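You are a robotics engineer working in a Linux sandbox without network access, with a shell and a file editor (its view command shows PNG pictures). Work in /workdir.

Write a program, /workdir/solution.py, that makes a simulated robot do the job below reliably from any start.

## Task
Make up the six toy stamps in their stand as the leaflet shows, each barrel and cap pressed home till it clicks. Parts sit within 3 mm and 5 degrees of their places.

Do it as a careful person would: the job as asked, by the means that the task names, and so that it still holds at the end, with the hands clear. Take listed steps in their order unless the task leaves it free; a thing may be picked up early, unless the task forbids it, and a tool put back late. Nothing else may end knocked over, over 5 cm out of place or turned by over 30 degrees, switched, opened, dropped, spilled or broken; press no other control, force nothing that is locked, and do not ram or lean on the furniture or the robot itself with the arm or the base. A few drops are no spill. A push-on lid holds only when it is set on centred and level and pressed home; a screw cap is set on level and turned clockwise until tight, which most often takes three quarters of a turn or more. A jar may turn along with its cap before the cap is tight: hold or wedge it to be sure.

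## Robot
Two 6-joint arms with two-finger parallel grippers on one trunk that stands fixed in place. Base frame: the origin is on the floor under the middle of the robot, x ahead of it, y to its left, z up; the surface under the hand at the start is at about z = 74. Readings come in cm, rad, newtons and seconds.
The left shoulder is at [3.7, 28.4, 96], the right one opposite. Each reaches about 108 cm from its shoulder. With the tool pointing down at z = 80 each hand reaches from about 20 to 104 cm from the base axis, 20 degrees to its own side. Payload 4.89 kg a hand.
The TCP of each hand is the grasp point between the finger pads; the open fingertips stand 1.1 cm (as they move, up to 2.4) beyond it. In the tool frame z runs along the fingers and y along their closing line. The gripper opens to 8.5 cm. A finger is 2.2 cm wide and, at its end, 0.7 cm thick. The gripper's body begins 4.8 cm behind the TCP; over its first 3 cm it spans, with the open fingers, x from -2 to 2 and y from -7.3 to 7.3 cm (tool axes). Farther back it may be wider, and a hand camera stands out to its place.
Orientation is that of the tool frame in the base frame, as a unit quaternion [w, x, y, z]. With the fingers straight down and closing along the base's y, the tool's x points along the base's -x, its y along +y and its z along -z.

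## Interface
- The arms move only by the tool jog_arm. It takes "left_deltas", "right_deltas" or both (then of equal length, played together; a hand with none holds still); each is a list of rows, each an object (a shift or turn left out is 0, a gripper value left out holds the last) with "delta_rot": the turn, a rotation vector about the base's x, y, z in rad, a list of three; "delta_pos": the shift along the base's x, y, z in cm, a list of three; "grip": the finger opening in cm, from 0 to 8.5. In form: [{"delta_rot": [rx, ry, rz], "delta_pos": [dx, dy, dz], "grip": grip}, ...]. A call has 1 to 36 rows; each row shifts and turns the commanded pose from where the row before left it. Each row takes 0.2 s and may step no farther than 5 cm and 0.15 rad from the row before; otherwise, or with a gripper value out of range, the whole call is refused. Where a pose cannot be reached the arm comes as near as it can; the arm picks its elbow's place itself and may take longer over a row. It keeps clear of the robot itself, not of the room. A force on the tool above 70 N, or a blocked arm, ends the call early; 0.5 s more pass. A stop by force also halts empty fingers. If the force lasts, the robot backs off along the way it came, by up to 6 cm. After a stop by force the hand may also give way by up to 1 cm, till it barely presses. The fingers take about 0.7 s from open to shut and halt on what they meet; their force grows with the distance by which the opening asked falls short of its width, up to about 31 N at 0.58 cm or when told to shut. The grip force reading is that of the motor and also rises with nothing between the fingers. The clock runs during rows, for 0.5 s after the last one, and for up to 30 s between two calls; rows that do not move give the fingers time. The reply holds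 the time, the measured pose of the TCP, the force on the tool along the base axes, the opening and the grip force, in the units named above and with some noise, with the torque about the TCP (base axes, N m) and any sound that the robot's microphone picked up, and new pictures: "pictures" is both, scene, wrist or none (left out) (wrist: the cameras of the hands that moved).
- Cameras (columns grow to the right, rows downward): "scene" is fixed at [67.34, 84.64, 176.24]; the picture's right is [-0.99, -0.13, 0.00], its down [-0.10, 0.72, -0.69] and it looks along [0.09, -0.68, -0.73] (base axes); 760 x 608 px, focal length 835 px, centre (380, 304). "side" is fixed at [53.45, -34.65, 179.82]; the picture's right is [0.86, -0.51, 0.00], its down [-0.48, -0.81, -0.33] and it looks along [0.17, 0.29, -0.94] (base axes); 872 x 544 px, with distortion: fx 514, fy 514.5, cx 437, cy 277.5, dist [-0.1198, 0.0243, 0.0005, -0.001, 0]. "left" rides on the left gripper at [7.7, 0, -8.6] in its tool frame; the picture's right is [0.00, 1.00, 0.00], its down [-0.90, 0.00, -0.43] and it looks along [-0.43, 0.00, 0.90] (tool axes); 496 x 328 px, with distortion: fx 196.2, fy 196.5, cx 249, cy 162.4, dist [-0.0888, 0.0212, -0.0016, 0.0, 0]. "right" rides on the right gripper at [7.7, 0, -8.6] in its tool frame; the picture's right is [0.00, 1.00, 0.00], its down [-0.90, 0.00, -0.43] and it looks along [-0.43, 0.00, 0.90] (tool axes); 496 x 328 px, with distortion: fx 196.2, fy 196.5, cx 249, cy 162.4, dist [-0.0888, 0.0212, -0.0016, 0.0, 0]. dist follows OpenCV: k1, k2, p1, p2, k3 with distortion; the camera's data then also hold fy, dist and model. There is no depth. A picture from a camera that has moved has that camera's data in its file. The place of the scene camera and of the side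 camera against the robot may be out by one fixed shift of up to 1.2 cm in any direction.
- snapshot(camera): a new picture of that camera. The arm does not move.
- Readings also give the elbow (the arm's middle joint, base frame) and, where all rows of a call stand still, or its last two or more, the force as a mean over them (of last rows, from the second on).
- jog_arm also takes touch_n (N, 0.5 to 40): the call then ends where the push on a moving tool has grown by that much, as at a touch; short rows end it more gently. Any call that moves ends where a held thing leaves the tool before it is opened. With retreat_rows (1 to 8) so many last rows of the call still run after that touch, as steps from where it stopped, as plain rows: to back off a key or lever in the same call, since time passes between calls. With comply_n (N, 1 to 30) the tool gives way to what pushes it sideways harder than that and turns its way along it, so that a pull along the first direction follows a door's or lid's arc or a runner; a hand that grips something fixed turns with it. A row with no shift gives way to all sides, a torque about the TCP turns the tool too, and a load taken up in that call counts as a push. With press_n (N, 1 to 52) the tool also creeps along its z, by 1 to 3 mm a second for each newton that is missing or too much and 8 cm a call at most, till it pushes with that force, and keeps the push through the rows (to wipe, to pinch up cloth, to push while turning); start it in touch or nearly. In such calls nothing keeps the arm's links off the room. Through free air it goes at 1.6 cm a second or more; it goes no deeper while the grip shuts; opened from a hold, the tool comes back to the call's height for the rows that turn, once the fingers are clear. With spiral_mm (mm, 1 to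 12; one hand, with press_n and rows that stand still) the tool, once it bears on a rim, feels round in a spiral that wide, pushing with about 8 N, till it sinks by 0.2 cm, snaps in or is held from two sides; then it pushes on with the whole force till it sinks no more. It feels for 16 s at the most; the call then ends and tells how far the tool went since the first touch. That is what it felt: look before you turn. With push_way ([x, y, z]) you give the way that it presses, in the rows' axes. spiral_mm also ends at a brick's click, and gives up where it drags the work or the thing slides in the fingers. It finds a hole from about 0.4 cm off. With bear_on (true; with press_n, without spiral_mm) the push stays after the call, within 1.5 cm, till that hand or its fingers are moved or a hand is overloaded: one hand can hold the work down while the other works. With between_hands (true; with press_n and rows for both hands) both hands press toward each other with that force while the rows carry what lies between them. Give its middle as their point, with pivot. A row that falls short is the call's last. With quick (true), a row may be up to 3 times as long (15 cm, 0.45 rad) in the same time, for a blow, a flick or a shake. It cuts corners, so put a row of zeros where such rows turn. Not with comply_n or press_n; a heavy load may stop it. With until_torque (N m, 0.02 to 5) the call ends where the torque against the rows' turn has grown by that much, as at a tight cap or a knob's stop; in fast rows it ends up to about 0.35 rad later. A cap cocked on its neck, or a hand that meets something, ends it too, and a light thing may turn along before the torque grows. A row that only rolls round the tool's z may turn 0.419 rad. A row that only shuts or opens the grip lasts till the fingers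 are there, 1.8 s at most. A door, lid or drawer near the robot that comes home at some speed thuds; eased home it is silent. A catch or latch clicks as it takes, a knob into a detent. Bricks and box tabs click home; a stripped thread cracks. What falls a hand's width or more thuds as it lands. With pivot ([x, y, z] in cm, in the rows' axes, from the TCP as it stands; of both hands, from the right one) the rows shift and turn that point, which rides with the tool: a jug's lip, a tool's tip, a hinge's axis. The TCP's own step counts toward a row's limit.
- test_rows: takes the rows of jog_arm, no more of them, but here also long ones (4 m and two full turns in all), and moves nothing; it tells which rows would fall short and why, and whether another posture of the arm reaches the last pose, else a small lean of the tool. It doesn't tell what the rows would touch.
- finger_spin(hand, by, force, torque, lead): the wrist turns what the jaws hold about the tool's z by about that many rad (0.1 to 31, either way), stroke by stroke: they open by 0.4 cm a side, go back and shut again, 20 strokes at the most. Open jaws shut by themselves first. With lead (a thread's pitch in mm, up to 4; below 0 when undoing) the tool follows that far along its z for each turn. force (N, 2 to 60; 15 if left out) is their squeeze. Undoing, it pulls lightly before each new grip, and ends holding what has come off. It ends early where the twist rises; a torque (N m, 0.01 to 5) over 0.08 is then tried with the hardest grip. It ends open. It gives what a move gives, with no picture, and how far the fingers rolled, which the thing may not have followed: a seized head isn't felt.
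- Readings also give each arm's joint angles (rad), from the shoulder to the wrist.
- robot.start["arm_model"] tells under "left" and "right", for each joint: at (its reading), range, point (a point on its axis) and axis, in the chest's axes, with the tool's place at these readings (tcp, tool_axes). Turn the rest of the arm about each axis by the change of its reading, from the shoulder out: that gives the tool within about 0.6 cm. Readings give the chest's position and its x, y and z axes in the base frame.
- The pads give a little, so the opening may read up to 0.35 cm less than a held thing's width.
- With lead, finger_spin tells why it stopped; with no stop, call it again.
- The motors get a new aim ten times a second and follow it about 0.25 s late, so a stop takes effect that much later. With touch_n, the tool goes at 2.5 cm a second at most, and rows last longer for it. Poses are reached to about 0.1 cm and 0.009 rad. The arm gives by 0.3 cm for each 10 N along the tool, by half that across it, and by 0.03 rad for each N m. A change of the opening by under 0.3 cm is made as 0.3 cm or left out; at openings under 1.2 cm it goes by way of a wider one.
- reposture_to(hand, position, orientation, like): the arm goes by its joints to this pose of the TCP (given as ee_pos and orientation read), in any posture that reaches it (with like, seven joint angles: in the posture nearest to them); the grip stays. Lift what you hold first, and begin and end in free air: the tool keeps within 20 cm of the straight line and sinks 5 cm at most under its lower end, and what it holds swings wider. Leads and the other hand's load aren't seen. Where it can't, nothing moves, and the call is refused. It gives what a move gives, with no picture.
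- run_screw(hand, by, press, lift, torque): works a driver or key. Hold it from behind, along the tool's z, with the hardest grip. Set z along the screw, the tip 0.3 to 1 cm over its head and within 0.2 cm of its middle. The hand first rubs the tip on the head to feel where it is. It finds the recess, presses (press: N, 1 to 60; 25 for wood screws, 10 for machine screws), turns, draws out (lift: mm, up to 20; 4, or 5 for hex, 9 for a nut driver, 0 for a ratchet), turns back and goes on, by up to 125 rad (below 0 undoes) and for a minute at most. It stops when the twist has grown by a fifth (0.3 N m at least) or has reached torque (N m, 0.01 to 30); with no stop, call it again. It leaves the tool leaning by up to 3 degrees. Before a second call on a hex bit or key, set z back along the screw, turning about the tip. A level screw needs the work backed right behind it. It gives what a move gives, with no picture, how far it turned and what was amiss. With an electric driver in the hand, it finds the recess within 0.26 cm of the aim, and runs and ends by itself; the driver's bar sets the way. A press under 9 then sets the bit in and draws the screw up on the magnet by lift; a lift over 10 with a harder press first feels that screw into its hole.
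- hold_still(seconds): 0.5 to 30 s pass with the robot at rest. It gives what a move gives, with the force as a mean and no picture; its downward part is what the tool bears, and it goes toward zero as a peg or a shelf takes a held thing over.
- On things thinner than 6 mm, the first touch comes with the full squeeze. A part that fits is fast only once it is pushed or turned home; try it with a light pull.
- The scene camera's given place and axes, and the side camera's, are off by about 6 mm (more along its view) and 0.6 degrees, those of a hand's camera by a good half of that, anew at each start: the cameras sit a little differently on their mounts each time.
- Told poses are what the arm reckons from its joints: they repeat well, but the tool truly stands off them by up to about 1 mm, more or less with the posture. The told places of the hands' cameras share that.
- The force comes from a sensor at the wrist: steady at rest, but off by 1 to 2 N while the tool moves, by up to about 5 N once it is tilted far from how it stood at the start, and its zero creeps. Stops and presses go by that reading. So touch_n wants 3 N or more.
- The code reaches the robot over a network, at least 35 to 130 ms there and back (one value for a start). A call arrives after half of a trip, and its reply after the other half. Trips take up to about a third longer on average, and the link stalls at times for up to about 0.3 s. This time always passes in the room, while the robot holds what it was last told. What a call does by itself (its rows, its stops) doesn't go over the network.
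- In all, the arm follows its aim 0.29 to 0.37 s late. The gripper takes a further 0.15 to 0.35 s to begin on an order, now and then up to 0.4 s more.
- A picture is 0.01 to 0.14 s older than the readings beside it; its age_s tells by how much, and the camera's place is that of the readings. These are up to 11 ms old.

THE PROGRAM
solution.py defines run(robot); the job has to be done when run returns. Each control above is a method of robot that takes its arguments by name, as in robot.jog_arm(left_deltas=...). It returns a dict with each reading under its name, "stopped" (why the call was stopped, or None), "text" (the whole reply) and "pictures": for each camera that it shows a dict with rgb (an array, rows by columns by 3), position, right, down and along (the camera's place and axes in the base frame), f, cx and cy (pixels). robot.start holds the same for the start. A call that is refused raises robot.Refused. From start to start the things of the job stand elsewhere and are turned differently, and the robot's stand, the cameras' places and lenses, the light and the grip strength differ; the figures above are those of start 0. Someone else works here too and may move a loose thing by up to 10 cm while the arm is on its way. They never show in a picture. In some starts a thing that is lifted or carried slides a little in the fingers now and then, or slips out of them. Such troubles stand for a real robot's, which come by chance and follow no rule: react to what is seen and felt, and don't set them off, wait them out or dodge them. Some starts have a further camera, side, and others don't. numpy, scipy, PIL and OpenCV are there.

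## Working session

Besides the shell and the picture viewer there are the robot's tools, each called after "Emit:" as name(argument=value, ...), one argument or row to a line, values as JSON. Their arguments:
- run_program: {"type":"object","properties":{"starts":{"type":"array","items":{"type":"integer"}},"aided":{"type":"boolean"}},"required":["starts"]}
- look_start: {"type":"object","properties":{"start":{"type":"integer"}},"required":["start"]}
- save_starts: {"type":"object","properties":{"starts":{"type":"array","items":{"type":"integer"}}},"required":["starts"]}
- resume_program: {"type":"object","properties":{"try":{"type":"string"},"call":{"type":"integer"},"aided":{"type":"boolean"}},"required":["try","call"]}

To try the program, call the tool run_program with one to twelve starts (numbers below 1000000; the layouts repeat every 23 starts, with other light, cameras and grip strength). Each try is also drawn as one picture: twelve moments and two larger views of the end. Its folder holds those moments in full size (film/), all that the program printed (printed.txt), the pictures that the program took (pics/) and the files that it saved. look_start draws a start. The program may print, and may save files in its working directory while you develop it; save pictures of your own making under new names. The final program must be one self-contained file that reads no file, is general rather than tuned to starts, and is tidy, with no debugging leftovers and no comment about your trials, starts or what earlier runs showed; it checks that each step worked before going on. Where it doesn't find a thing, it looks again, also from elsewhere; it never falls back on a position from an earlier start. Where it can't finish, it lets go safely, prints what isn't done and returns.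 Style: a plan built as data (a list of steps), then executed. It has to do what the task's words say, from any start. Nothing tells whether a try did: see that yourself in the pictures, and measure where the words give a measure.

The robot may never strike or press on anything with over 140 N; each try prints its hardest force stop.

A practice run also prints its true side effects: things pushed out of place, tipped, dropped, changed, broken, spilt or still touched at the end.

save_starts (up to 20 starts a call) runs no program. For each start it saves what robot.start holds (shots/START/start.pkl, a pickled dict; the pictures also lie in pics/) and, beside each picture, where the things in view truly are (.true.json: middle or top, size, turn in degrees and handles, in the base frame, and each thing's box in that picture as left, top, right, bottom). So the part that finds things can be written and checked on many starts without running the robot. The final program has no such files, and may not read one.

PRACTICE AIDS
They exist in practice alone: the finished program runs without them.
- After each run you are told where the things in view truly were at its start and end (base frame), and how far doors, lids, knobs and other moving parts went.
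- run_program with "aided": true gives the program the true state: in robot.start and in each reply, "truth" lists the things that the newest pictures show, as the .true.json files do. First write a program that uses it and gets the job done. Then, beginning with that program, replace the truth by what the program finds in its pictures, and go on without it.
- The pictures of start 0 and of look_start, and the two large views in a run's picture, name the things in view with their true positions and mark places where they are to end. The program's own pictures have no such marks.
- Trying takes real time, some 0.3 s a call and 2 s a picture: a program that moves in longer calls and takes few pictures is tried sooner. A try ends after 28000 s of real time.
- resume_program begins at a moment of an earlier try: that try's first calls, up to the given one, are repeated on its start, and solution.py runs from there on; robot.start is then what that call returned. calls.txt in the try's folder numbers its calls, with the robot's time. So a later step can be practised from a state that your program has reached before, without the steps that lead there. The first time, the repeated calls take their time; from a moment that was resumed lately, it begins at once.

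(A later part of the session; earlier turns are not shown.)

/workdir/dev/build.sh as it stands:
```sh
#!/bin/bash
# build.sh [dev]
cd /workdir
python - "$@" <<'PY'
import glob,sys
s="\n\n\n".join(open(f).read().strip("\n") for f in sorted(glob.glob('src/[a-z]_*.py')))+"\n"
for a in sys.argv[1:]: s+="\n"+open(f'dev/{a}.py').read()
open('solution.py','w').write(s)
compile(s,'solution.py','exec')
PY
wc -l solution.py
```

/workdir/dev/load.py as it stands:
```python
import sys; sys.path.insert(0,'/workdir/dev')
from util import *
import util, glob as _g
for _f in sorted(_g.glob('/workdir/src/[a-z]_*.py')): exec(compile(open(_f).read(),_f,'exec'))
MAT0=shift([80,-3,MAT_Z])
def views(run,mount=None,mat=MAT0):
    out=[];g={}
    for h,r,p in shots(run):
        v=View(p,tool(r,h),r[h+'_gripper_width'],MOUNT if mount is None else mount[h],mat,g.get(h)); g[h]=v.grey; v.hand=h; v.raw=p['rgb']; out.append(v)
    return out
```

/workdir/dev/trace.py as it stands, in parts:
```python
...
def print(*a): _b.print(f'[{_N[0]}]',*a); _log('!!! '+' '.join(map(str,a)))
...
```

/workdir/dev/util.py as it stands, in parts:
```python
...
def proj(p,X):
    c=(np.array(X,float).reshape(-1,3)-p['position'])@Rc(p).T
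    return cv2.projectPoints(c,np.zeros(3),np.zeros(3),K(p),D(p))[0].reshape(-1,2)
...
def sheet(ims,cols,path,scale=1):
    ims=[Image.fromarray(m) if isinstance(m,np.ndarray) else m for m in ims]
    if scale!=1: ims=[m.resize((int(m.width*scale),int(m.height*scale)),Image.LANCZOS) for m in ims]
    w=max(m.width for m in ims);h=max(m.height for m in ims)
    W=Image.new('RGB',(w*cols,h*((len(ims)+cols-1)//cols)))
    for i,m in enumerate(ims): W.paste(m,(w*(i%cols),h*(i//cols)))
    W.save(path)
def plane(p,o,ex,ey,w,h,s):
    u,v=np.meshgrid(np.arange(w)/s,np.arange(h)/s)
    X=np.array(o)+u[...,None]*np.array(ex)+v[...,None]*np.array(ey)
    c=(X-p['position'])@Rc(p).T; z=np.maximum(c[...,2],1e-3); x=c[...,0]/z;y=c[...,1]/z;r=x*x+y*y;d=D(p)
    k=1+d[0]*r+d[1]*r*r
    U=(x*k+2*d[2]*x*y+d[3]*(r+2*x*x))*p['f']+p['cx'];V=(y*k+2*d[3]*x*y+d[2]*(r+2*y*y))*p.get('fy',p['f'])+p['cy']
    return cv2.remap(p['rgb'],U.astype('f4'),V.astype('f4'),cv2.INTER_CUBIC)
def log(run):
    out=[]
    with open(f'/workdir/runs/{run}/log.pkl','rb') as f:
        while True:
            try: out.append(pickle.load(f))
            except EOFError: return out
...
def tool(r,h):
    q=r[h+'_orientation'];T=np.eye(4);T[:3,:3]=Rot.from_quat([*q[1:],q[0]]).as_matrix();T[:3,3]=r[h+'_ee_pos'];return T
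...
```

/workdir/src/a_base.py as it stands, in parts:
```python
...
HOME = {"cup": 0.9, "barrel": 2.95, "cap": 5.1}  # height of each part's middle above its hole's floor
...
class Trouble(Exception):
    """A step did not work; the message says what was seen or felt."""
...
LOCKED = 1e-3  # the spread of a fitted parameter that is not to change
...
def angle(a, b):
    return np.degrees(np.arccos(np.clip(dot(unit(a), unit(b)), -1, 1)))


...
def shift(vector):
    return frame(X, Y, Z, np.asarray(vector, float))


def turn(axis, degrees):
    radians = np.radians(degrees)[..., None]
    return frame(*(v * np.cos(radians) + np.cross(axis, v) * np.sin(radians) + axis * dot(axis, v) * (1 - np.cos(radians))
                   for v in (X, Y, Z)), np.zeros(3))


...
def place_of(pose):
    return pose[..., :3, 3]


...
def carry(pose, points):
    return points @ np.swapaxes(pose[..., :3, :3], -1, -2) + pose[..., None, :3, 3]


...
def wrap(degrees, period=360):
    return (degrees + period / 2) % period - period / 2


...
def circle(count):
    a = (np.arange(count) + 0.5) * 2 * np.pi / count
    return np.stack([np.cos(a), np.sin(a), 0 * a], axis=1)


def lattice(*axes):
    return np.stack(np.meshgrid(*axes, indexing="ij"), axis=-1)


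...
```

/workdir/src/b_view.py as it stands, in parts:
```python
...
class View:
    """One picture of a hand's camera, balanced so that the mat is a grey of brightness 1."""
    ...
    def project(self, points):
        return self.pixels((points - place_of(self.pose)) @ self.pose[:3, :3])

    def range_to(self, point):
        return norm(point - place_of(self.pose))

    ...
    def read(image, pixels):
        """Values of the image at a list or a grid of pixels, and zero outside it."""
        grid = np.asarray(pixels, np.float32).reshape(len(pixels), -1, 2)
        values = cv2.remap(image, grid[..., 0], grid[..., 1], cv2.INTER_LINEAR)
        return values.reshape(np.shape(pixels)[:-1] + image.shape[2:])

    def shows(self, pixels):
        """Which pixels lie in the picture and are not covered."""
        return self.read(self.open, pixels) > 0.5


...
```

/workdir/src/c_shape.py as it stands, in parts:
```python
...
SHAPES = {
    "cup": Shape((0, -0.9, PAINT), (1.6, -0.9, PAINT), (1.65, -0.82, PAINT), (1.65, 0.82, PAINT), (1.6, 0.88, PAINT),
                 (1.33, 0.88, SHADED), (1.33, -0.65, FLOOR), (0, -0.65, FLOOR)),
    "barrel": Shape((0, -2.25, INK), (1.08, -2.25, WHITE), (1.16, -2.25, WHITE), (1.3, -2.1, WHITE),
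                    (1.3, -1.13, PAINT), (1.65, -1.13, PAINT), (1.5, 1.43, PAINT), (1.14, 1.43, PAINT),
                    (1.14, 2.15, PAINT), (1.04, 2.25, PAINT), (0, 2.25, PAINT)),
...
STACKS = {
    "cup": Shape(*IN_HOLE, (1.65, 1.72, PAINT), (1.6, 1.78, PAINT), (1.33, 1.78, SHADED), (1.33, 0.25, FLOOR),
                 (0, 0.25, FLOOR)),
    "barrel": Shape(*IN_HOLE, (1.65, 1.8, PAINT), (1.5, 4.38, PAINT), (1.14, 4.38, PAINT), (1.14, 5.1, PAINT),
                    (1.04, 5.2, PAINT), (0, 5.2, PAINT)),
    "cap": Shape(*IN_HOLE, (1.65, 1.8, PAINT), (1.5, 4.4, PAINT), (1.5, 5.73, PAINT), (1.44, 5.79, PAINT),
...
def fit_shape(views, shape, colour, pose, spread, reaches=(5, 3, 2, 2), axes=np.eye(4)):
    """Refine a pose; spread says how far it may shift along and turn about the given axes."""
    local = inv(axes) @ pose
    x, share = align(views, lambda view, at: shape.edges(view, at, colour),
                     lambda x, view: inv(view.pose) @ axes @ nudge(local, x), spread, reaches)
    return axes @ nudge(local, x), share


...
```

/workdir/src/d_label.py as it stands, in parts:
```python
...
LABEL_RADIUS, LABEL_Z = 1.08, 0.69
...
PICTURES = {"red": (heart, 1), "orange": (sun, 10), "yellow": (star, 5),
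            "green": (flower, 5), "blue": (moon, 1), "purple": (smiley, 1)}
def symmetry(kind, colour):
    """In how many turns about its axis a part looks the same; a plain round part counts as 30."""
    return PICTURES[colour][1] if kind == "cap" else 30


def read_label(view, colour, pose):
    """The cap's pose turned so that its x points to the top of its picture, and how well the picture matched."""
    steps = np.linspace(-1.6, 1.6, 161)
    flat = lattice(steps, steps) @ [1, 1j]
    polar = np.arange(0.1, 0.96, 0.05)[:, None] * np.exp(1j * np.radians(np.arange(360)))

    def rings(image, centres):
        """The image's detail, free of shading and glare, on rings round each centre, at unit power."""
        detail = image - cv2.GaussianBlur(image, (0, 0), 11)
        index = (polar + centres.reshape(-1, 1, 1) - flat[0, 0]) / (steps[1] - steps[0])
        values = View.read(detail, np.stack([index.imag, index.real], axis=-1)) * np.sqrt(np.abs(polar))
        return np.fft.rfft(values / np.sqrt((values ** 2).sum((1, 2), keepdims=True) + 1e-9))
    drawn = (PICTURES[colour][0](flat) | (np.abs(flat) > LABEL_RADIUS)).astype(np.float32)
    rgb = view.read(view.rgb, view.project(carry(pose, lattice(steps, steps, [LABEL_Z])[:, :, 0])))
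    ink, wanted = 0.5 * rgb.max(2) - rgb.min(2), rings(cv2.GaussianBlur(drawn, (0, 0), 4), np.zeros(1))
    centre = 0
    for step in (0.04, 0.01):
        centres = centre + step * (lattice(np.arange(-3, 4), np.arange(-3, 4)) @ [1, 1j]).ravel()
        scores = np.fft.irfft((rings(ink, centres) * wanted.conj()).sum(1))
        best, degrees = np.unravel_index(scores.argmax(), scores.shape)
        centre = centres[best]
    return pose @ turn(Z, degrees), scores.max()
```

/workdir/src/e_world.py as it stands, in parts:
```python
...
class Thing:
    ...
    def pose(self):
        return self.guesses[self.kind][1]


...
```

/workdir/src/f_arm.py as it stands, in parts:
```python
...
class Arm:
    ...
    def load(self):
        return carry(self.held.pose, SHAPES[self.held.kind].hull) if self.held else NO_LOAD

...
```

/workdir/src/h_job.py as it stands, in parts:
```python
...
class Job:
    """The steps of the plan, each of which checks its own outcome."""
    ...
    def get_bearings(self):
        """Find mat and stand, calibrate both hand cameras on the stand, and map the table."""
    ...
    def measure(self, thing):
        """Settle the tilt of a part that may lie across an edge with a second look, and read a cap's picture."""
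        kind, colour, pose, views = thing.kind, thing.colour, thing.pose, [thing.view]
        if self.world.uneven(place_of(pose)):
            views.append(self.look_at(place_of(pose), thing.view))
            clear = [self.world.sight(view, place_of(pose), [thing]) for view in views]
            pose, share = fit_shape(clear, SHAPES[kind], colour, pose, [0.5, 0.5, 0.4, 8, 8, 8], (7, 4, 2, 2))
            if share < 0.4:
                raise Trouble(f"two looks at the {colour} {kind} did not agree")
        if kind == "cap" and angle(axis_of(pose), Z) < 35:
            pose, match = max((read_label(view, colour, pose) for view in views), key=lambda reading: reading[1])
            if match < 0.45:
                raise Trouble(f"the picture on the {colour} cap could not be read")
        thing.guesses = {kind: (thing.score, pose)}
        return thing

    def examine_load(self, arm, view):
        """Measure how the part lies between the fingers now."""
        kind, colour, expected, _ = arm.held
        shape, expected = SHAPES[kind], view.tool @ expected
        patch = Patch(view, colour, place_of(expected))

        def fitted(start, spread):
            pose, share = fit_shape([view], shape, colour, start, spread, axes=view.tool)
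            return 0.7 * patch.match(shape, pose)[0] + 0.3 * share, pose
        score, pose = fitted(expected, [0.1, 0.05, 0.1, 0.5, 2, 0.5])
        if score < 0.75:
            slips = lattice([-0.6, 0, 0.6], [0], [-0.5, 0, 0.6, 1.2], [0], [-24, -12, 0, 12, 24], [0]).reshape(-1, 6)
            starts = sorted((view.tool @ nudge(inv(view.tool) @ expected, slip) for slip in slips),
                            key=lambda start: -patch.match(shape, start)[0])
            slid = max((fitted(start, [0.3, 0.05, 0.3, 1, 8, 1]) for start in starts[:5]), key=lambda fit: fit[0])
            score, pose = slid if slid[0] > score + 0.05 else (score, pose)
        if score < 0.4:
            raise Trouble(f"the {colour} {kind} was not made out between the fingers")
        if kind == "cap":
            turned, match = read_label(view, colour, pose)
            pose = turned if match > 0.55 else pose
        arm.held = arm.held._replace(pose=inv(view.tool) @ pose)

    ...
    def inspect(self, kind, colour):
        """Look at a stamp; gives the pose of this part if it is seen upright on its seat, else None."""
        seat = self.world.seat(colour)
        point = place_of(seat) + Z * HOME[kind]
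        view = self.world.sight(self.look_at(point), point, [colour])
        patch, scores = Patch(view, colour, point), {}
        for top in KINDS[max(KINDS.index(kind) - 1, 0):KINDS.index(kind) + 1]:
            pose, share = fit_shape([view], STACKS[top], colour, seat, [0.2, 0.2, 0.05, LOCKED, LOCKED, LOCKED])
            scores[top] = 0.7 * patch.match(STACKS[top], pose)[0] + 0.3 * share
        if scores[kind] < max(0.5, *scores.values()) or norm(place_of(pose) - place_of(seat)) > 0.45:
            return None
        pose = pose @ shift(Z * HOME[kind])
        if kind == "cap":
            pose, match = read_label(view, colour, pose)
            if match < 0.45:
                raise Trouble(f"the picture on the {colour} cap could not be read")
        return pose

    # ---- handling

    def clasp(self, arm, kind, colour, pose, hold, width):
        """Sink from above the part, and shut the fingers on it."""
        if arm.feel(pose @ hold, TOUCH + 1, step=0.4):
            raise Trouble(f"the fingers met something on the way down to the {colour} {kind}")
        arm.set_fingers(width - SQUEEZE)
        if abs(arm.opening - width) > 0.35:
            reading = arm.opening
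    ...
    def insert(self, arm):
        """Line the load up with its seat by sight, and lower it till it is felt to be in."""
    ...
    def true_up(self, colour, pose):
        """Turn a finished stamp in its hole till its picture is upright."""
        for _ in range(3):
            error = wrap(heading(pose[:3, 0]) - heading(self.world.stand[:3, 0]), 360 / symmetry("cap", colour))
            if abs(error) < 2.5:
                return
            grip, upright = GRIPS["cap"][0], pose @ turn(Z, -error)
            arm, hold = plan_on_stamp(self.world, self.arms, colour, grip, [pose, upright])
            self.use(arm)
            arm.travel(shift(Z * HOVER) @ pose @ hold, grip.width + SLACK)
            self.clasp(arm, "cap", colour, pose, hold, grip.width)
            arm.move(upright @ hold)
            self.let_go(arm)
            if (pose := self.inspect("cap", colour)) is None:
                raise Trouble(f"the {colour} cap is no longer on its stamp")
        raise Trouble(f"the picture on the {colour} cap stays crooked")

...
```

```bash
cd /workdir; cat runs/012_start0/trace.txt | sed -e 's/stopped in row/row/; s/(left hand)//; s/(right hand)//; s/: the force on the tool changed by as much[^"'"'"']*//' | cut -c1-170 | sed -n '28,175p'
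```

```text
[95] plan: 0.8 right w3.25 lean 48 tilt 45 roll -107 stop None
[98]    right {'touch_n': 5} z 77.38 F [1.3, -1.2, 0.7] w 4.32 []
[102] load: red barrel d [0.04, -0.05, 0.04] rot [-0.1, 0.1, 0.2] world [89.32, 2.82, 85.56] tilt 0.4 ax 3 x 71.9
[102] find_seat: [0.09, 0.07, 0.0]
[105]    right {'touch_n': 4} z 81.20 F [1.1, 0.5, 1.0] w 3.24 ['row 18 ']
[109] inspect: red barrel [87.89, 1.4, 79.56] tilt 0.0 ax -17 x -0.0 off [0.11, 0.09, 0.01]
[111]    right {'touch_n': 24} z 84.45 F [-0.3, -0.9, 3.1] w 0.0 ['heard: snap', 'row 25 ']
[112] fit: ===== red barrel done t=182.6,275.1 cpu 27
[114] find: orange barrel 0.92 [96.63, -22.25, 76.17] tilt 93.6 ax 27 x -153.7
[114] plan: 4.2 right w3.25 lean 108 tilt 14 roll -23 stop [74.0, -18.0, 76.0]
[117]    right {'touch_n': 5} z 77.54 F [0.0, -0.4, 0.0] w 4.28 []
[120] load: orange barrel d [-0.02, -0.05, 0.01] rot [-0.1, -0.6, -0.2] world [96.7, -22.33, 80.76] tilt 93.1 ax 27 x -152.3
[122]    right {'touch_n': 4} z 77.50 F [0.4, 0.4, 1.1] w 3.2 ['row 14 ']
[126] find: orange barrel 0.83 [73.55, -17.53, 76.18] tilt 93.4 ax 72 x -108.0
[126] plan: 0.6 right w3.25 lean 48 tilt 45 roll -41 stop None
[129]    right {'touch_n': 5} z 77.39 F [0.2, -0.5, 0.6] w 4.28 []
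[133] load: orange barrel d [-0.03, -0.04, 0.0] rot [-0.0, 0.0, 0.0] world [89.37, -3.28, 85.49] tilt 0.1 ax 105 x 47.9
[133] find_seat: [0.13, 0.04, 0.0]
[136]    right {'touch_n': 4} z 81.14 F [1.0, -0.7, 1.0] w 3.24 ['row 16 ']
[140] inspect: orange barrel [87.96, -4.79, 79.57] tilt 0.0 ax -15 x -0.0 off [0.18, 0.05, 0.02]
[142]    right {'touch_n': 24} z 84.37 F [-0.6, -0.4, 2.8] w 0.0 ['heard: snap', 'row 25 ']
[143] fit: ===== orange barrel done t=182.6,355.9 cpu 32
[145] find: yellow barrel 0.91 [77.88, -24.99, 76.18] tilt 93.4 ax -92 x 88.0
[145] plan: 0.7 right w3.25 lean 48 tilt 45 roll 76 stop None
[148]    right {'touch_n': 5} z 77.26 F [-0.6, 0.2, -0.9] w 4.32 []
[152] load: yellow barrel d [0.05, -0.05, 0.04] rot [-0.0, -0.2, 0.0] world [92.29, -9.63, 83.03] tilt 0.6 ax -83 x 11.6
[152] find_seat: [0.14, -0.06, 0.0]
[155]    right {'touch_n': 4} z 81.22 F [2.1, -1.1, 1.0] w 3.24 ['row 17 ']
[159] inspect: yellow barrel [87.82, -11.09, 79.56] tilt 0.0 ax -26 x -0.0 off [0.05, -0.09, 0.01]
[161]    right {'touch_n': 24} z 84.28 F [-1.1, -0.2, 3.2] w 0.0 ['heard: snap', 'row 25 ']
[162] fit: ===== yellow barrel done t=182.6,407.2 cpu 33
[165] find: red cap 0.90 [83.4, 11.48, 75.29] tilt 0.0 ax 18 x -147.0
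[165] plan: 1.0 left w3.0 lean 12 tilt 12 roll 126 stop None
[167] !!! red cap: the red cap, or something beside it, has moved
[170] inspect: red cap None
[172] find: red cap 0.92 [81.77, 19.02, 75.29] tilt 0.0 ax -89 x -151.0
[172] plan: 0.7 left w3.0 lean -18 tilt 18 roll 32 stop None
[175]    left {'touch_n': 5} z 77.43 F [0.0, -0.1, 0.6] w 4.04 []
[179] load: red cap d [-0.01, -0.03, 0.02] rot [-0.0, 0.2, -0.0] world [90.8, 5.72, 85.22] tilt 0.5 ax 78 x -0.2
[179] find_seat: [0.11, 0.07, -0.0]
[182]    left {'touch_n': 4} z 84.37 F [0.1, 0.0, -0.2] w 2.96 ['row 11 ']
[183]    left {'touch_n': 6} z 83.93 F [0.8, 0.5, 1.9] w 2.96 ['row 9 ']
[184]    left {'touch_n': 16} z 83.78 F [0.5, 0.0, 3.2] w 2.96 ['heard: snap', 'row 12 ']
[188] inspect: red cap [87.85, 1.39, 81.69] tilt 0.0 ax -29 x 1.0 off [0.07, 0.08, -0.01]
[188] fit: ===== red cap done t=477.8,411.8 cpu 39
[191] find: orange cap 0.90 [72.88, -3.68, 75.29] tilt 0.0 ax -125 x 154.0
[191] plan: 0.2 right w3.0 lean 6 tilt 6 roll -15 stop None
[195]    right {'touch_n': 5} z 77.30 F [-0.4, -0.3, -0.3] w 4.0 []
[199] load: orange cap d [-0.09, -0.05, 0.01] rot [-12.0, 0.5, -107.3] world [87.91, -1.8, 85.21] tilt 0.5 ax 12 x -107.7
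[199] find_seat: [0.09, -0.01, -0.0]
[202]    right {'touch_n': 4} z 83.79 F [-0.4, -0.4, 1.5] w 3.04 ['row 14 ']
[203]    right {'touch_n': 16} z 83.66 F [0.2, -0.4, 2.7] w 3.04 ['heard: snap', 'row 13 ']
[207] inspect: orange cap [87.83, -4.88, 81.68] tilt 0.0 ax -11 x 36.0 off [0.06, -0.04, -0.02]
[207] fit: ===== orange cap done t=495.7,529.0 cpu 41
[209] find: yellow cap 0.91 [73.56, 3.4, 75.29] tilt 0.0 ax 49 x -86.9
[209] plan: 0.2 right w3.0 lean 6 tilt 6 roll 3 stop None
[212]    right {'touch_n': 5} z 77.38 F [0.2, 0.0, 0.1] w 4.04 []
[216] load: yellow cap d [-0.06, -0.07, 0.02] rot [-0.0, 0.8, 1.0] world [87.86, -8.0, 85.14] tilt 0.8 ax 27 x -73.2
[216] find_seat: [0.09, -0.08, -0.0]
[219]    right {'touch_n': 4} z 83.82 F [0.3, -0.1, 0.8] w 3.04 ['row 15 ']
[220]    right {'touch_n': 16} z 83.67 F [-0.3, -0.1, 1.3] w 3.04 ['heard: snap', 'row 13 ']
[224] inspect: yellow cap [87.86, -11.03, 81.67] tilt 0.0 ax -25 x -72.0 off [0.09, -0.03, -0.03]
[224] fit: ===== yellow cap done t=495.7,564.2 cpu 43
[227] find: green cup 0.93 [86.86, 18.66, 75.5] tilt 0.0 ax 174 x 0.0
[227] plan: 0.0 left w3.3 lean 0 tilt 0 roll 5 stop None
[230]    left {'touch_n': 5} z 77.91 F [-0.1, 1.1, 0.5] w 4.28 []
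[234] load: green cup d [0.04, -0.05, 0.09] rot [0.0, -1.2, 0.0] world [83.03, 4.29, 83.39] tilt 1.3 ax 172 x -12.1
[234] find_seat: [-0.05, 0.14, 0.0]
[237]    left {'touch_n': 4} z 80.39 F [-0.4, -0.4, 0.6] w 3.31 ['row 10 ']
[238]    left {'touch_n': 6} z 79.92 F [0.0, -0.3, 1.4] w 3.31 ['row 9 ']
[242] inspect: green cup [81.52, 1.4, 77.5] tilt 0.0 ax 50 x -0.0 off [-0.11, 0.08, -0.0]
[242] fit: ===== green cup done t=603.3,569.0 cpu 45
[244] find: blue cup 0.89 [77.16, 26.15, 75.5] tilt 0.0 ax 45 x -0.0
[244] plan: 0.3 left w3.3 lean 6 tilt 6 roll -2 stop None
[247]    left {'touch_n': 5} z 77.92 F [-0.8, 0.0, 0.8] w 4.32 []
[251] load: blue cup d [-0.11, -0.01, 0.03] rot [0.0, 0.7, -0.0] world [83.19, -3.34, 83.45] tilt 0.7 ax -43 x -24.0
[251] find_seat: [-0.02, 0.04, 0.0]
[254]    left {'touch_n': 4} z 79.91 F [-0.4, 0.3, 1.7] w 3.28 ['row 14 ']
[258] inspect: blue cup [81.52, -4.82, 77.5] tilt 0.0 ax 180 x -0.0 off [-0.1, 0.01, 0.0]
[258] fit: ===== blue cup done t=640.5,569.0 cpu 48
[260] find: purple cup 0.90 [93.51, 15.5, 75.5] tilt 0.0 ax 170 x 0.0
[260] plan: 0.7 left w3.3 lean 12 tilt 12 roll 4 stop None
[263]    left {'touch_n': 5} z 77.92 F [-1.0, 0.2, 1.4] w 4.32 []
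[267] load: purple cup d [-0.05, -0.01, 0.01] rot [-0.0, 0.3, 0.0] world [83.1, -7.97, 83.58] tilt 0.3 ax -46 x -24.0
[267] find_seat: [0.01, 0.02, 0.0]
[270]    left {'touch_n': 4} z 79.92 F [-0.8, 0.2, 2.2] w 3.31 ['row 15 ']
[275] inspect: purple cup [81.61, -11.05, 77.5] tilt 0.0 ax -173 x -0.0 off [-0.01, -0.06, 0.0]
[275] fit: ===== purple cup done t=677.5,682.9 cpu 49
[277] find: green barrel 0.91 [70.56, -25.76, 76.18] tilt 93.4 ax -148 x 32.4
[277] plan: 1.4 right w3.25 lean -48 tilt 45 roll -31 stop None
[280]    right {'touch_n': 5} z 77.28 F [0.1, -0.4, -0.1] w 4.36 []
[284] load: green barrel d [-0.05, -0.07, 0.04] rot [-0.0, 1.6, -0.0] world [75.69, 2.78, 82.98] tilt 1.4 ax 136 x -48.4
[284] find_seat: [0.05, 0.03, 0.0]
[287]    right {'touch_n': 4} z 81.41 F [1.2, -1.0, 2.7] w 3.24 ['row 15 ']
[288]    right {'touch_n': 6} z 81.39 F [1.0, -1.2, 3.6] w 3.24 ['row 6 ']
[292] inspect: green barrel [81.69, 1.4, 79.56] tilt 0.0 ax 35 x -0.0 off [0.06, 0.08, 0.01]
[294]    right {'touch_n': 24} z 84.28 F [-0.8, 0.0, 3.0] w 0.0 ['heard: snap', 'row 24 ']
[295] fit: ===== green barrel done t=677.5,732.9 cpu 51
[298] find: blue barrel 0.90 [76.93, 8.76, 76.18] tilt 93.4 ax -152 x 27.6
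[298] plan: 1.6 left w3.25 lean -48 tilt 45 roll -44 stop None
[301]    left {'touch_n': 5} z 77.27 F [-1.4, 0.9, 1.3] w 4.32 []
[305] load: blue barrel d [-0.05, -0.02, 0.01] rot [-0.0, 1.5, -0.0] world [75.61, -6.3, 83.01] tilt 1.5 ax -151 x 48.4
[305] find_seat: [-0.06, 0.04, 0.0]
[308]    left {'touch_n': 4} z 81.30 F [-2.6, 1.6, 2.1] w 3.24 ['row 16 ']
[312] inspect: blue barrel [81.55, -4.8, 79.56] tilt 0.0 ax 46 x -0.0 off [-0.08, 0.04, 0.01]
[315]    right {'touch_n': 24} z 84.27 F [-0.8, 0.2, 3.0] w 0.0 ['heard: snap', 'row 24 ']
[316] fit: ===== blue barrel done t=787.9,798.9 cpu 53
[318] find: purple barrel 0.87 [75.29, -48.5, 75.58] tilt 93.4 ax 137 x -42.6
[318] plan: 0.9 right w3.25 lean -48 tilt 45 roll 26 stop None
[321]    right {'touch_n': 5} z 76.81 F [0.7, -0.9, 0.7] w 4.24 []
[325] load: purple barrel d [0.05, -0.04, 0.03] rot [0.0, 0.6, 0.0] world [81.53, -16.85, 83.05] tilt 0.5 ax -144 x 72.0
[325] find_seat: [0.0, 0.08, 0.0]
[328]    right {'touch_n': 4} z 81.17 F [0.0, 0.3, 0.6] w 3.24 ['row 17 ']
[332] inspect: purple barrel [81.57, -11.18, 79.55] tilt 0.0 ax -102 x -0.0 off [-0.05, -0.19, 0.0]
[334]    right {'touch_n': 24} z 84.29 F [-0.8, 0.2, 3.4] w 0.0 ['heard: snap', 'row 24 ']
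[335] fit: ===== purple barrel done t=787.9,851.2 cpu 54
[340] find: green cap 0.82 [98.63, -4.82, 75.27] tilt 2.4 ax -58 x -18.0
[340] plan: 2.4 right w3.0 lean 30 tilt 31 roll -55 stop None
[343]    right {'touch_n': 5} z 77.40 F [0.2, -0.1, -0.6] w 4.0 []
[347] load: green cap d [-0.11, 0.01, -0.04] rot [-1.0, 0.4, -1.7] world [81.61, 5.89, 87.67] tilt 0.7 ax 99 x 1.7
[347] find_seat: [0.03, 0.05, 0.0]
[350]    right {'touch_n': 4} z 83.99 F [-0.5, 0.8, 1.2] w 3.04 ['row 13 ']
[351]    right {'touch_n': 16} z 83.80 F [-1.9, 1.1, 2.3] w 3.0 ['heard: snap', 'row 12 ']
[355] inspect: green cap [81.69, 1.36, 81.68] tilt 0.0 ax 15 x -74.0 off [0.06, 0.04, -0.02]
[355] fit: ===== green cap done t=787.9,908.3 cpu 56
[359] find: blue cap 0.90 [68.31, -12.2, 75.21] tilt 1.5 ax 41 x 133.1
[359] plan: 0.2 right w3.0 lean 0 tilt 1 roll -58 stop None
[362]    right {'touch_n': 5} z 77.13 F [-0.6, 0.3, -0.1] w 4.0 []
[366] load: blue cap d [-0.11, -0.04, -0.05] rot [0.1, 0.0, 90.0] world [81.63, -8.0, 85.22] tilt 0.4 ax 109 x -89.9
[366] find_seat: [-0.05, 0.03, 0.0]
[369]    right {'touch_n': 4} z 84.11 F [-0.1, 0.1, 0.8] w 3.04 ['row 11 ']
[370]    right {'touch_n': 6} z 83.70 F [-1.0, -0.4, 1.7] w 3.04 ['row 9 ']
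[371]    right {'touch_n': 16} z 83.55 F [0.0, 0.1, 2.4] w 3.04 ['heard: snap', 'row 12 ']
[375] inspect: blue cap [81.58, -4.85, 81.68] tilt 0.0 ax -86 x 93.0 off [-0.04, -0.02, -0.02]
[377]    right {'touch_n': 5} z 83.62 F [-0.3, -0.2, 0.1] w 4.04 []
[383] inspect: blue cap [81.61, -4.93, 81.69] tilt 0.0 ax 10 x 5.0 off [-0.01, -0.09, -0.01]
[385]    right {'touch_n': 5} z 83.69 F [-0.7, 0.5, 0.1] w 4.04 []
[391] inspect: blue cap [81.58, -4.91, 81.68] tilt 0.0 ax -76 x 2.0 off [-0.04, -0.08, -0.02]
[391] fit: ===== blue cap done t=787.9,996.2 cpu 59
[396] find: purple cap 0.95 [70.08, 20.26, 75.22] tilt 0.8 ax 149 x -33.0
[396] plan: 0.9 left w3.0 lean 12 tilt 13 roll 53 stop None
[399]    left {'touch_n': 5} z 77.49 F [-0.6, 0.2, 1.1] w 4.0 []
[403] load: purple cap d [-0.09, -0.03, 0.02] rot [0.1, 1.1, 1.0] world [83.19, -8.08, 87.69] tilt 1.1 ax -42 x -1.2
[403] find_seat: [0.02, -0.03, 0.0]
[406]    left {'touch_n': 4} z 83.99 F [-1.8, 0.7, 2.5] w 3.04 ['row 14 ']
[407]    left {'touch_n': 16} z 83.86 F [-1.4, 0.5, 3.5] w 3.04 ['heard: snap', 'row 13 ']
[412] inspect: purple cap [81.69, -11.09, 81.69] tilt 0.0 ax -23 x -0.0 off [0.07, -0.1, -0.01]
[412] fit: ===== purple cap done t=1048.0,1053.3 cpu 60
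```

View /workdir/runs/012_start0/film.png

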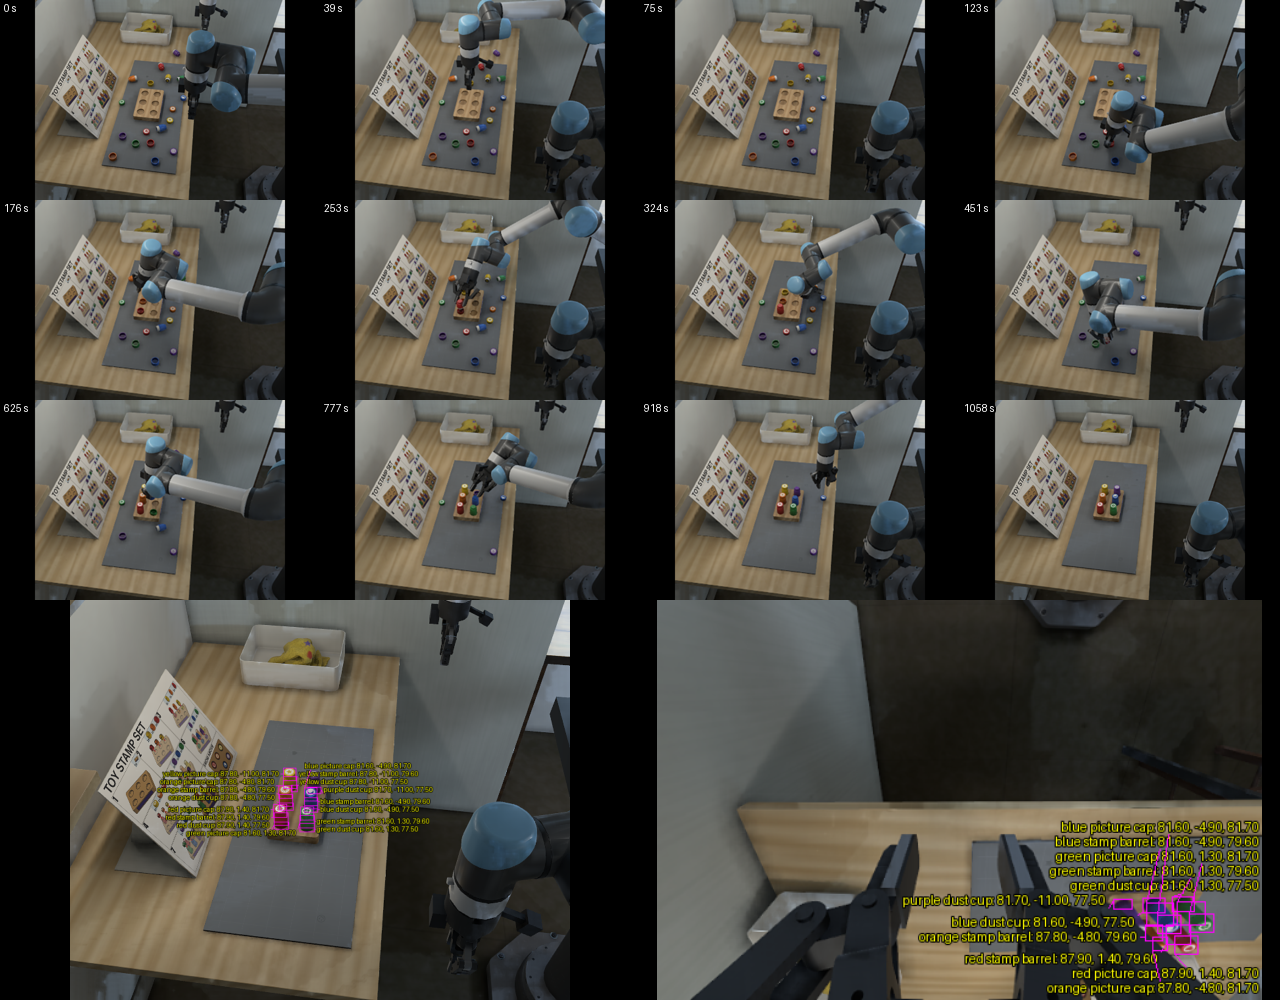

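```bash
cd /workdir; python - <<'EOF'
import sys; sys.path.insert(0,'dev')
from util import *
L=log('012_start0'); ims=[]
for i,(n,k,r) in enumerate(L):
    if i>355 and i<395 and r.get('pictures'):
        h,p=list(r['pictures'].items())[0]
        t=[t for t in r['truth'] if t['name']=='blue picture cap'][0]
        print(i,h,t['centre'],t['yaw'],t['tilt'])
        C=np.array(t['centre'])+[0,0,.69]
        uv=proj(p,C)[0].round().astype(int)
        a=Image.fromarray(p['rgb'][uv[1]-30:uv[1]+30,uv[0]-30:uv[0]+30]).resize((200,200),Image.BICUBIC)
        b=plane(p,C+[2,2,0],[0,-1,0],[-1,0,0],200,200,50)
        ims.append(np.vstack([np.array(a),b]))
sheet(ims,7,'v/a.png')
EOF
```

```text
357 right [68.3, -12.1, 75.3] 44.0 0
359 right [68.3, -12.1, 75.3] 44.0 0
361 right [68.3, -12.1, 75.3] 44.0 0
366 right [81.7, -7.9, 85.3] -89.0 3
375 right [81.5, -4.8, 81.7] 1.0 0
383 right [81.6, -4.9, 81.7] -91.0 0
391 right [81.6, -4.9, 81.7] -96.0 0
394 left [81.6, -4.9, 81.7] -96.0 0
```

View /workdir/v/a.png

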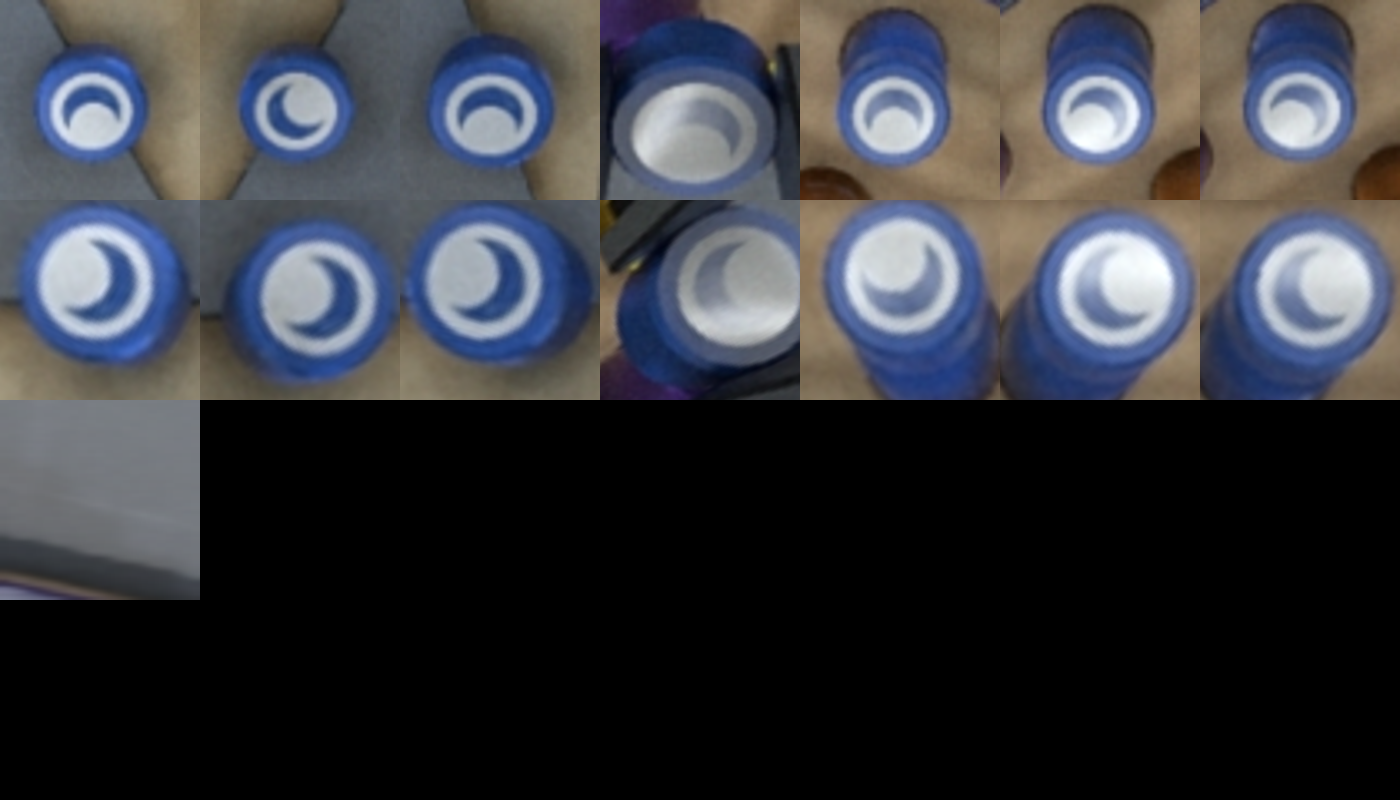

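```bash
cd /workdir; cat >> dev/load.py <<'EOF'
class Replay:
    class Refused(Exception): pass
    def __init__(s,run,at=0): s.L=log(run); s.start=s.L[0][2]; s.n=at
    def jog_arm(s,**k): s.n+=1; return s.L[s.n][2]
def bearings(run):
    import os
    f=f'/workdir/runs/{run}/bearings.pkl'
    if not os.path.exists(f):
        job=Job(Replay(run)); job.world.update=lambda *a:None; job.get_bearings()
        pickle.dump(({a.name:a.mount for a in job.arms},job.world.stand,job.world.mat,job.world.fixed),open(f,'wb'))
    return pickle.load(open(f,'rb'))
def calviews(run):
    """(call, view, truth) for all pictures of a run"""
    if run.startswith('005'):
        mounts,st,mat=pickle.load(open('/workdir/dev/cal2.pkl','rb'))[int(run.split('start')[1])]
    else: mounts,st,mat,_=bearings(run)
    g={}
    for i,(n,k,r) in enumerate(log(run)):
        for h,p in (r.get('pictures') or {}).items():
            if i and h in mounts:
                v=View(p,tool(r,h),r[h+'_gripper_width'],mounts[h],mat,g.get(h)); g[h]=v.grey; v.hand=h; v.raw=p['rgb']
                yield i,v,r.get('truth')
EOF
cat > dev/mk_lab.py <<'EOF'
exec(open('/workdir/dev/load.py').read())
import os
out=pickle.load(open('dev/labset.pkl','rb')) if os.path.exists('dev/labset.pkl') else []
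steps=np.linspace(-1.6,1.6,161)
for run in sys.argv[1:]:
    for i,v,T in calviews(run):
        for t in T or []:
            c=t['name'].split()[0]; C=np.array(t['centre'])
            if t['name'].endswith('cap') and 15<v.range_to(C)<25 and angle(place_of(v.pose)-C,Z)<45 and t['tilt']<1:
                px=v.project(C+circle(12)*1.7)
                if not v.shows(px).all(): continue
                if C[2]>81: pose,sh=fit_shape([v],STACKS['cap'],c,shift([*C[:2],76.6]),[.2,.2,.05,LOCKED,LOCKED,LOCKED]); pose=pose@shift(Z*5.1)
                else: pose,sh=fit_shape([v],SHAPES['cap'],c,shift(C),[.3,.3,.05,LOCKED,LOCKED,LOCKED])
                if sh<.3: continue
                rgb=v.read(v.rgb,v.project(carry(pose,lattice(steps,steps,[LABEL_Z])[:,:,0])))
                out.append((run,i,c,t['yaw']+90,rgb.astype('f2'),v.range_to(C)))
pickle.dump(out,open('dev/labset.pkl','wb')); print(len(out))
EOF
OMP_NUM_THREADS=1 python dev/mk_lab.py 012_start0 $(cd runs; ls -d 005_*)
```

```text
207
```

```bash
cd /workdir; cat > dev/t_lab4.py <<'EOF'
exec(open('/workdir/dev/load.py').read())
D=pickle.load(open('dev/labset.pkl','rb'))
steps = np.linspace(-1.6, 1.6, 161); flat = lattice(steps, steps) @ [1, 1j]
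def reader(rgb,colour,hp=11,ln=0,eps=.1,rmax=.96,chan=0,bl=4):
    polar = np.arange(0.1, rmax, 0.05)[:, None] * np.exp(1j * np.radians(np.arange(360)))
    def prep(image):
        detail = image - cv2.GaussianBlur(image, (0, 0), hp)
        if ln:
            p=cv2.GaussianBlur(detail**2,(0,0),ln); detail=detail/np.sqrt(p+eps*p[40:120,40:120].mean())
        return detail
    def rings(detail, centres):
        index = (polar + centres.reshape(-1, 1, 1) - flat[0, 0]) / (steps[1] - steps[0])
        values = View.read(detail, np.stack([index.imag, index.real], axis=-1)) * np.sqrt(np.abs(polar))
        return np.fft.rfft(values / np.sqrt((values ** 2).sum((1, 2), keepdims=True) + 1e-9))
    drawn = (PICTURES[colour][0](flat) | (np.abs(flat) > LABEL_RADIUS)).astype(np.float32)
    ink=[0.5 * rgb.max(2) - rgb.min(2), rgb.max(2)-rgb.min(2), 1-rgb.min(2)/rgb.max(2)][chan]
    ink=prep(ink); wanted=rings(prep(cv2.GaussianBlur(drawn, (0, 0), bl)), np.zeros(1))
    centre = 0
    for step in (0.04, 0.01):
        centres = centre + step * (lattice(np.arange(-3, 4), np.arange(-3, 4)) @ [1, 1j]).ravel()
        scores = np.fft.irfft((rings(ink, centres) * wanted.conj()).sum(1))
        best, degrees = np.unravel_index(scores.argmax(), scores.shape)
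        centre = centres[best]
    return degrees,scores.max()
if __name__=='__main__':
  for kw in [{},dict(ln=12),dict(ln=20),dict(ln=12,hp=7),dict(ln=12,eps=.02),dict(ln=12,rmax=1.25),dict(ln=12,chan=1),dict(ln=12,chan=2),dict(ln=8,hp=7,rmax=1.25,eps=.03)]:
    E={}
    for run,i,c,y,rgb,d in D:
        a,s=reader(rgb.astype('f4'),c,**kw); E.setdefault(c,[]).append((wrap(a-y,360/symmetry('cap',c)),s))
    print(kw)
    print('   ',' | '.join(f'{c[:3]} n{len(e)} m{np.mean(np.array(e)[:,0]):.1f} sd{np.std(np.array(e)[:,0]):.1f} mx{np.abs(np.array(e)[:,0]).max():.0f} s{np.array(e)[:,1].min():.2f}' for c,e in E.items()))
EOF
OMP_NUM_THREADS=1 python dev/t_lab4.py
```

```text
{}
    ora n37 m0.1 sd0.4 mx1 s0.80 | yel n45 m0.0 sd0.3 mx1 s0.89 | blu n38 m0.6 sd2.2 mx8 s0.88 | red n47 m0.1 sd1.2 mx7 s0.87 | gre n40 m0.1 sd0.4 mx1 s0.80
{'ln': 12}
    ora n37 m0.1 sd0.5 mx1 s0.79 | yel n45 m0.0 sd0.3 mx1 s0.90 | blu n38 m0.6 sd1.8 mx6 s0.91 | red n47 m0.0 sd1.1 mx6 s0.83 | gre n40 m0.1 sd0.4 mx1 s0.78
{'ln': 20}
    ora n37 m0.1 sd0.5 mx1 s0.81 | yel n45 m0.0 sd0.3 mx1 s0.90 | blu n38 m0.3 sd1.5 mx5 s0.91 | red n47 m0.1 sd1.2 mx7 s0.87 | gre n40 m0.1 sd0.4 mx1 s0.81
{'ln': 12, 'hp': 7}
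    ora n37 m0.1 sd0.5 mx1 s0.73 | yel n45 m0.0 sd0.3 mx1 s0.84 | blu n38 m0.5 sd1.1 mx3 s0.92 | red n47 m0.2 sd0.6 mx2 s0.84 | gre n40 m0.1 sd0.3 mx1 s0.80
{'ln': 12, 'eps': 0.02}
    ora n37 m0.1 sd0.5 mx1 s0.79 | yel n45 m0.0 sd0.3 mx1 s0.90 | blu n38 m0.6 sd1.8 mx6 s0.91 | red n47 m0.0 sd1.1 mx6 s0.82 | gre n40 m0.1 sd0.4 mx1 s0.78
{'ln': 12, 'rmax': 1.25}
    ora n37 m0.1 sd0.5 mx1 s0.83 | yel n45 m0.0 sd0.3 mx1 s0.89 | blu n38 m0.5 sd1.3 mx3 s0.91 | red n47 m-0.0 sd1.0 mx4 s0.87 | gre n40 m0.1 sd0.4 mx1 s0.81
{'ln': 12, 'chan': 1}
    ora n37 m0.1 sd0.5 mx2 s0.67 | yel n45 m0.0 sd0.4 mx2 s0.84 | blu n38 m0.8 sd29.5 mx141 s0.64 | red n47 m-0.1 sd1.0 mx4 s0.82 | gre n40 m0.9 sd3.6 mx19 s0.61
{'ln': 12, 'chan': 2}
    ora n37 m-0.2 sd1.7 mx10 snan | yel n45 m0.0 sd0.3 mx1 s0.88 | blu n38 m-3.3 sd35.4 mx140 snan | red n47 m-0.0 sd1.1 mx6 s0.83 | gre n40 m0.1 sd0.7 mx3 s0.73
{'ln': 8, 'hp': 7, 'rmax': 1.25, 'eps': 0.03}
    ora n37 m0.0 sd0.5 mx1 s0.80 | yel n45 m0.0 sd0.3 mx1 s0.88 | blu n38 m0.7 sd1.1 mx3 s0.92 | red n47 m0.2 sd0.8 mx2 s0.86 | gre n40 m0.1 sd0.4 mx1 s0.80/workdir/dev/t_lab4.py:16: RuntimeWarning: invalid value encountered in divide
  ink=[0.5 * rgb.max(2) - rgb.min(2), rgb.max(2)-rgb.min(2), 1-rgb.min(2)/rgb.max(2)][chan]
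```

```bash
cd /workdir; cat > dev/t_lab5.py <<'EOF'
exec(open('/workdir/dev/t_lab4.py').read().split("if __name__")[0])
for kw in [dict(ln=l,hp=h,rmax=r,bl=b) for l,h,r,b in [(15,5,.96,4),(15,5,1.25,4),(15,3.5,.96,4),(15,3.5,1.25,4),(20,5,1.25,5.5),(12,5,1.25,5.5),(0,5,1.25,5),(15,7,1.25,5.5),(15,5,.96,5.5)]]:
    E={}
    for run,i,c,y,rgb,d in D:
        a,s=reader(rgb.astype('f4'),c,**kw); E.setdefault(c,[]).append((wrap(a-y,360/symmetry('cap',c)),s))
    print(kw)
    print('   ',' | '.join(f'{c[:3]} m{np.mean(np.array(e)[:,0]):.1f} sd{np.std(np.array(e)[:,0]):.1f} mx{np.abs(np.array(e)[:,0]).max():.0f} s{np.array(e)[:,1].min():.2f}' for c,e in E.items()))
EOF
OMP_NUM_THREADS=1 python dev/t_lab5.py
```

```text
{'ln': 15, 'hp': 5, 'rmax': 0.96, 'bl': 4}
    ora m0.1 sd0.5 mx1 s0.72 | yel m0.0 sd0.3 mx1 s0.78 | blu m0.2 sd1.0 mx3 s0.89 | red m0.3 sd0.7 mx2 s0.83 | gre m0.1 sd0.4 mx1 s0.79
{'ln': 15, 'hp': 5, 'rmax': 1.25, 'bl': 4}
    ora m0.0 sd0.4 mx1 s0.80 | yel m0.0 sd0.3 mx1 s0.80 | blu m0.4 sd1.0 mx3 s0.90 | red m0.3 sd0.6 mx1 s0.88 | gre m0.1 sd0.4 mx1 s0.81
{'ln': 15, 'hp': 3.5, 'rmax': 0.96, 'bl': 4}
    ora m0.0 sd0.4 mx1 s0.71 | yel m0.0 sd0.3 mx1 s0.73 | blu m0.2 sd1.1 mx3 s0.84 | red m0.3 sd0.7 mx2 s0.81 | gre m0.0 sd0.4 mx1 s0.75
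{'ln': 15, 'hp': 3.5, 'rmax': 1.25, 'bl': 4}
    ora m0.0 sd0.4 mx1 s0.78 | yel m0.0 sd0.3 mx1 s0.76 | blu m0.1 sd0.9 mx2 s0.85 | red m0.3 sd0.6 mx2 s0.86 | gre m0.1 sd0.4 mx1 s0.79
{'ln': 20, 'hp': 5, 'rmax': 1.25, 'bl': 5.5}
    ora m0.1 sd0.5 mx1 s0.88 | yel m0.0 sd0.3 mx1 s0.89 | blu m0.3 sd1.0 mx3 s0.88 | red m0.2 sd0.8 mx3 s0.89 | gre m0.1 sd0.4 mx1 s0.83
{'ln': 12, 'hp': 5, 'rmax': 1.25, 'bl': 5.5}
    ora m0.0 sd0.5 mx1 s0.87 | yel m0.0 sd0.3 mx1 s0.89 | blu m0.3 sd1.0 mx3 s0.89 | red m0.1 sd0.7 mx2 s0.88 | gre m0.1 sd0.4 mx1 s0.82
{'ln': 0, 'hp': 5, 'rmax': 1.25, 'bl': 5}
    ora m0.0 sd0.4 mx1 s0.82 | yel m0.0 sd0.3 mx1 s0.84 | blu m0.5 sd1.2 mx3 s0.86 | red m0.1 sd0.7 mx2 s0.89 | gre m0.1 sd0.4 mx1 s0.81
{'ln': 15, 'hp': 7, 'rmax': 1.25, 'bl': 5.5}
    ora m0.1 sd0.5 mx1 s0.88 | yel m0.0 sd0.3 mx1 s0.91 | blu m0.6 sd1.2 mx3 s0.90 | red m0.2 sd0.8 mx4 s0.89 | gre m0.1 sd0.4 mx1 s0.84
{'ln': 15, 'hp': 5, 'rmax': 0.96, 'bl': 5.5}
    ora m0.1 sd0.5 mx1 s0.84 | yel m0.0 sd0.3 mx1 s0.89 | blu m0.3 sd1.2 mx3 s0.87 | red m0.2 sd0.6 mx2 s0.86 | gre m0.1 sd0.4 mx1 s0.82<string>:16: RuntimeWarning: invalid value encountered in divide
```

```bash
cd /workdir; python - <<'EOF'
def sub(f,a,b,n=1):
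    s=open(f).read(); assert a in s,(f,a); open(f,'w').write(s.replace(a,b) if n==0 else s.replace(a,b,n))
def between(f,a,b,new):
    s=open(f).read(); i=s.index(a); j=s.index(b,i) if b else len(s); open(f,'w').write(s[:i]+new+s[j:])
d='src/d_label.py'
between(d,"    polar = np.arange(0.1, 0.96",None,'''    polar = np.arange(0.1, 1.25, 0.05)[:, None] * np.exp(1j * np.radians(np.arange(360)))

    def detail(image):
        """The image's fine detail, as strong under glare or in shade as elsewhere."""
        fine = image - cv2.GaussianBlur(image, (0, 0), 4)
        power = cv2.GaussianBlur(fine ** 2, (0, 0), 15)
        return fine / np.sqrt(power + 0.1 * power[40:120, 40:120].mean() + 1e-12)

    def rings(image, centres):
        """Spectra of the image on rings round each centre, at unit power."""
        index = (polar + centres.reshape(-1, 1, 1) - flat[0, 0]) / (steps[1] - steps[0])
        values = View.read(image, np.stack([index.imag, index.real], axis=-1)) * np.sqrt(np.abs(polar))
        return np.fft.rfft(values / np.sqrt((values ** 2).sum((1, 2), keepdims=True) + 1e-9))
    drawn = (PICTURES[colour][0](flat) | (np.abs(flat) > LABEL_RADIUS)).astype(np.float32)
    rgb = view.read(view.rgb, view.project(carry(pose, lattice(steps, steps, [LABEL_Z])[:, :, 0])))
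    ink = detail(0.5 * rgb.max(2) - rgb.min(2))
    wanted = rings(detail(cv2.GaussianBlur(drawn, (0, 0), 4.5)), np.zeros(1))
    centre = 0
    for step in (0.04, 0.01):
        centres = centre + step * (lattice(np.arange(-3, 4), np.arange(-3, 4)) @ [1, 1j]).ravel()
        scores = 4 * np.fft.irfft((rings(ink, centres) * wanted.conj()).sum(1), 4 * 360)
        best, quarters = np.unravel_index(scores.argmax(), scores.shape)
        centre = centres[best]
    if scores.max() < 0.62:
        raise Trouble(f"the picture on the {colour} cap could not be read")
    return pose @ turn(Z, quarters / 4)
''')
sub(d,"""points to the top of its picture, and how well the picture matched.""","""points to the top of its picture.""")
h='src/h_job.py'
between(h,"            pose, match = max((read_label","        thing.guesses =","            pose = read_label(views[-1], colour, pose)\n")
between(h,'''        if kind == "cap":
            turned, match''',"        arm.held = arm.held._replace","")
between(h,'''        pose = pose @ shift(Z * HOME[kind])
        if kind == "cap":''',"    # ---- handling",'''        pose = pose @ shift(Z * HOME[kind])
        return read_label(view, colour, pose) if kind == "cap" else pose

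''')
sub(h,"abs(error) < 2.5","abs(error) < 2")
EOF
dev/build.sh trace rec
```

```text
1516 solution.py
```

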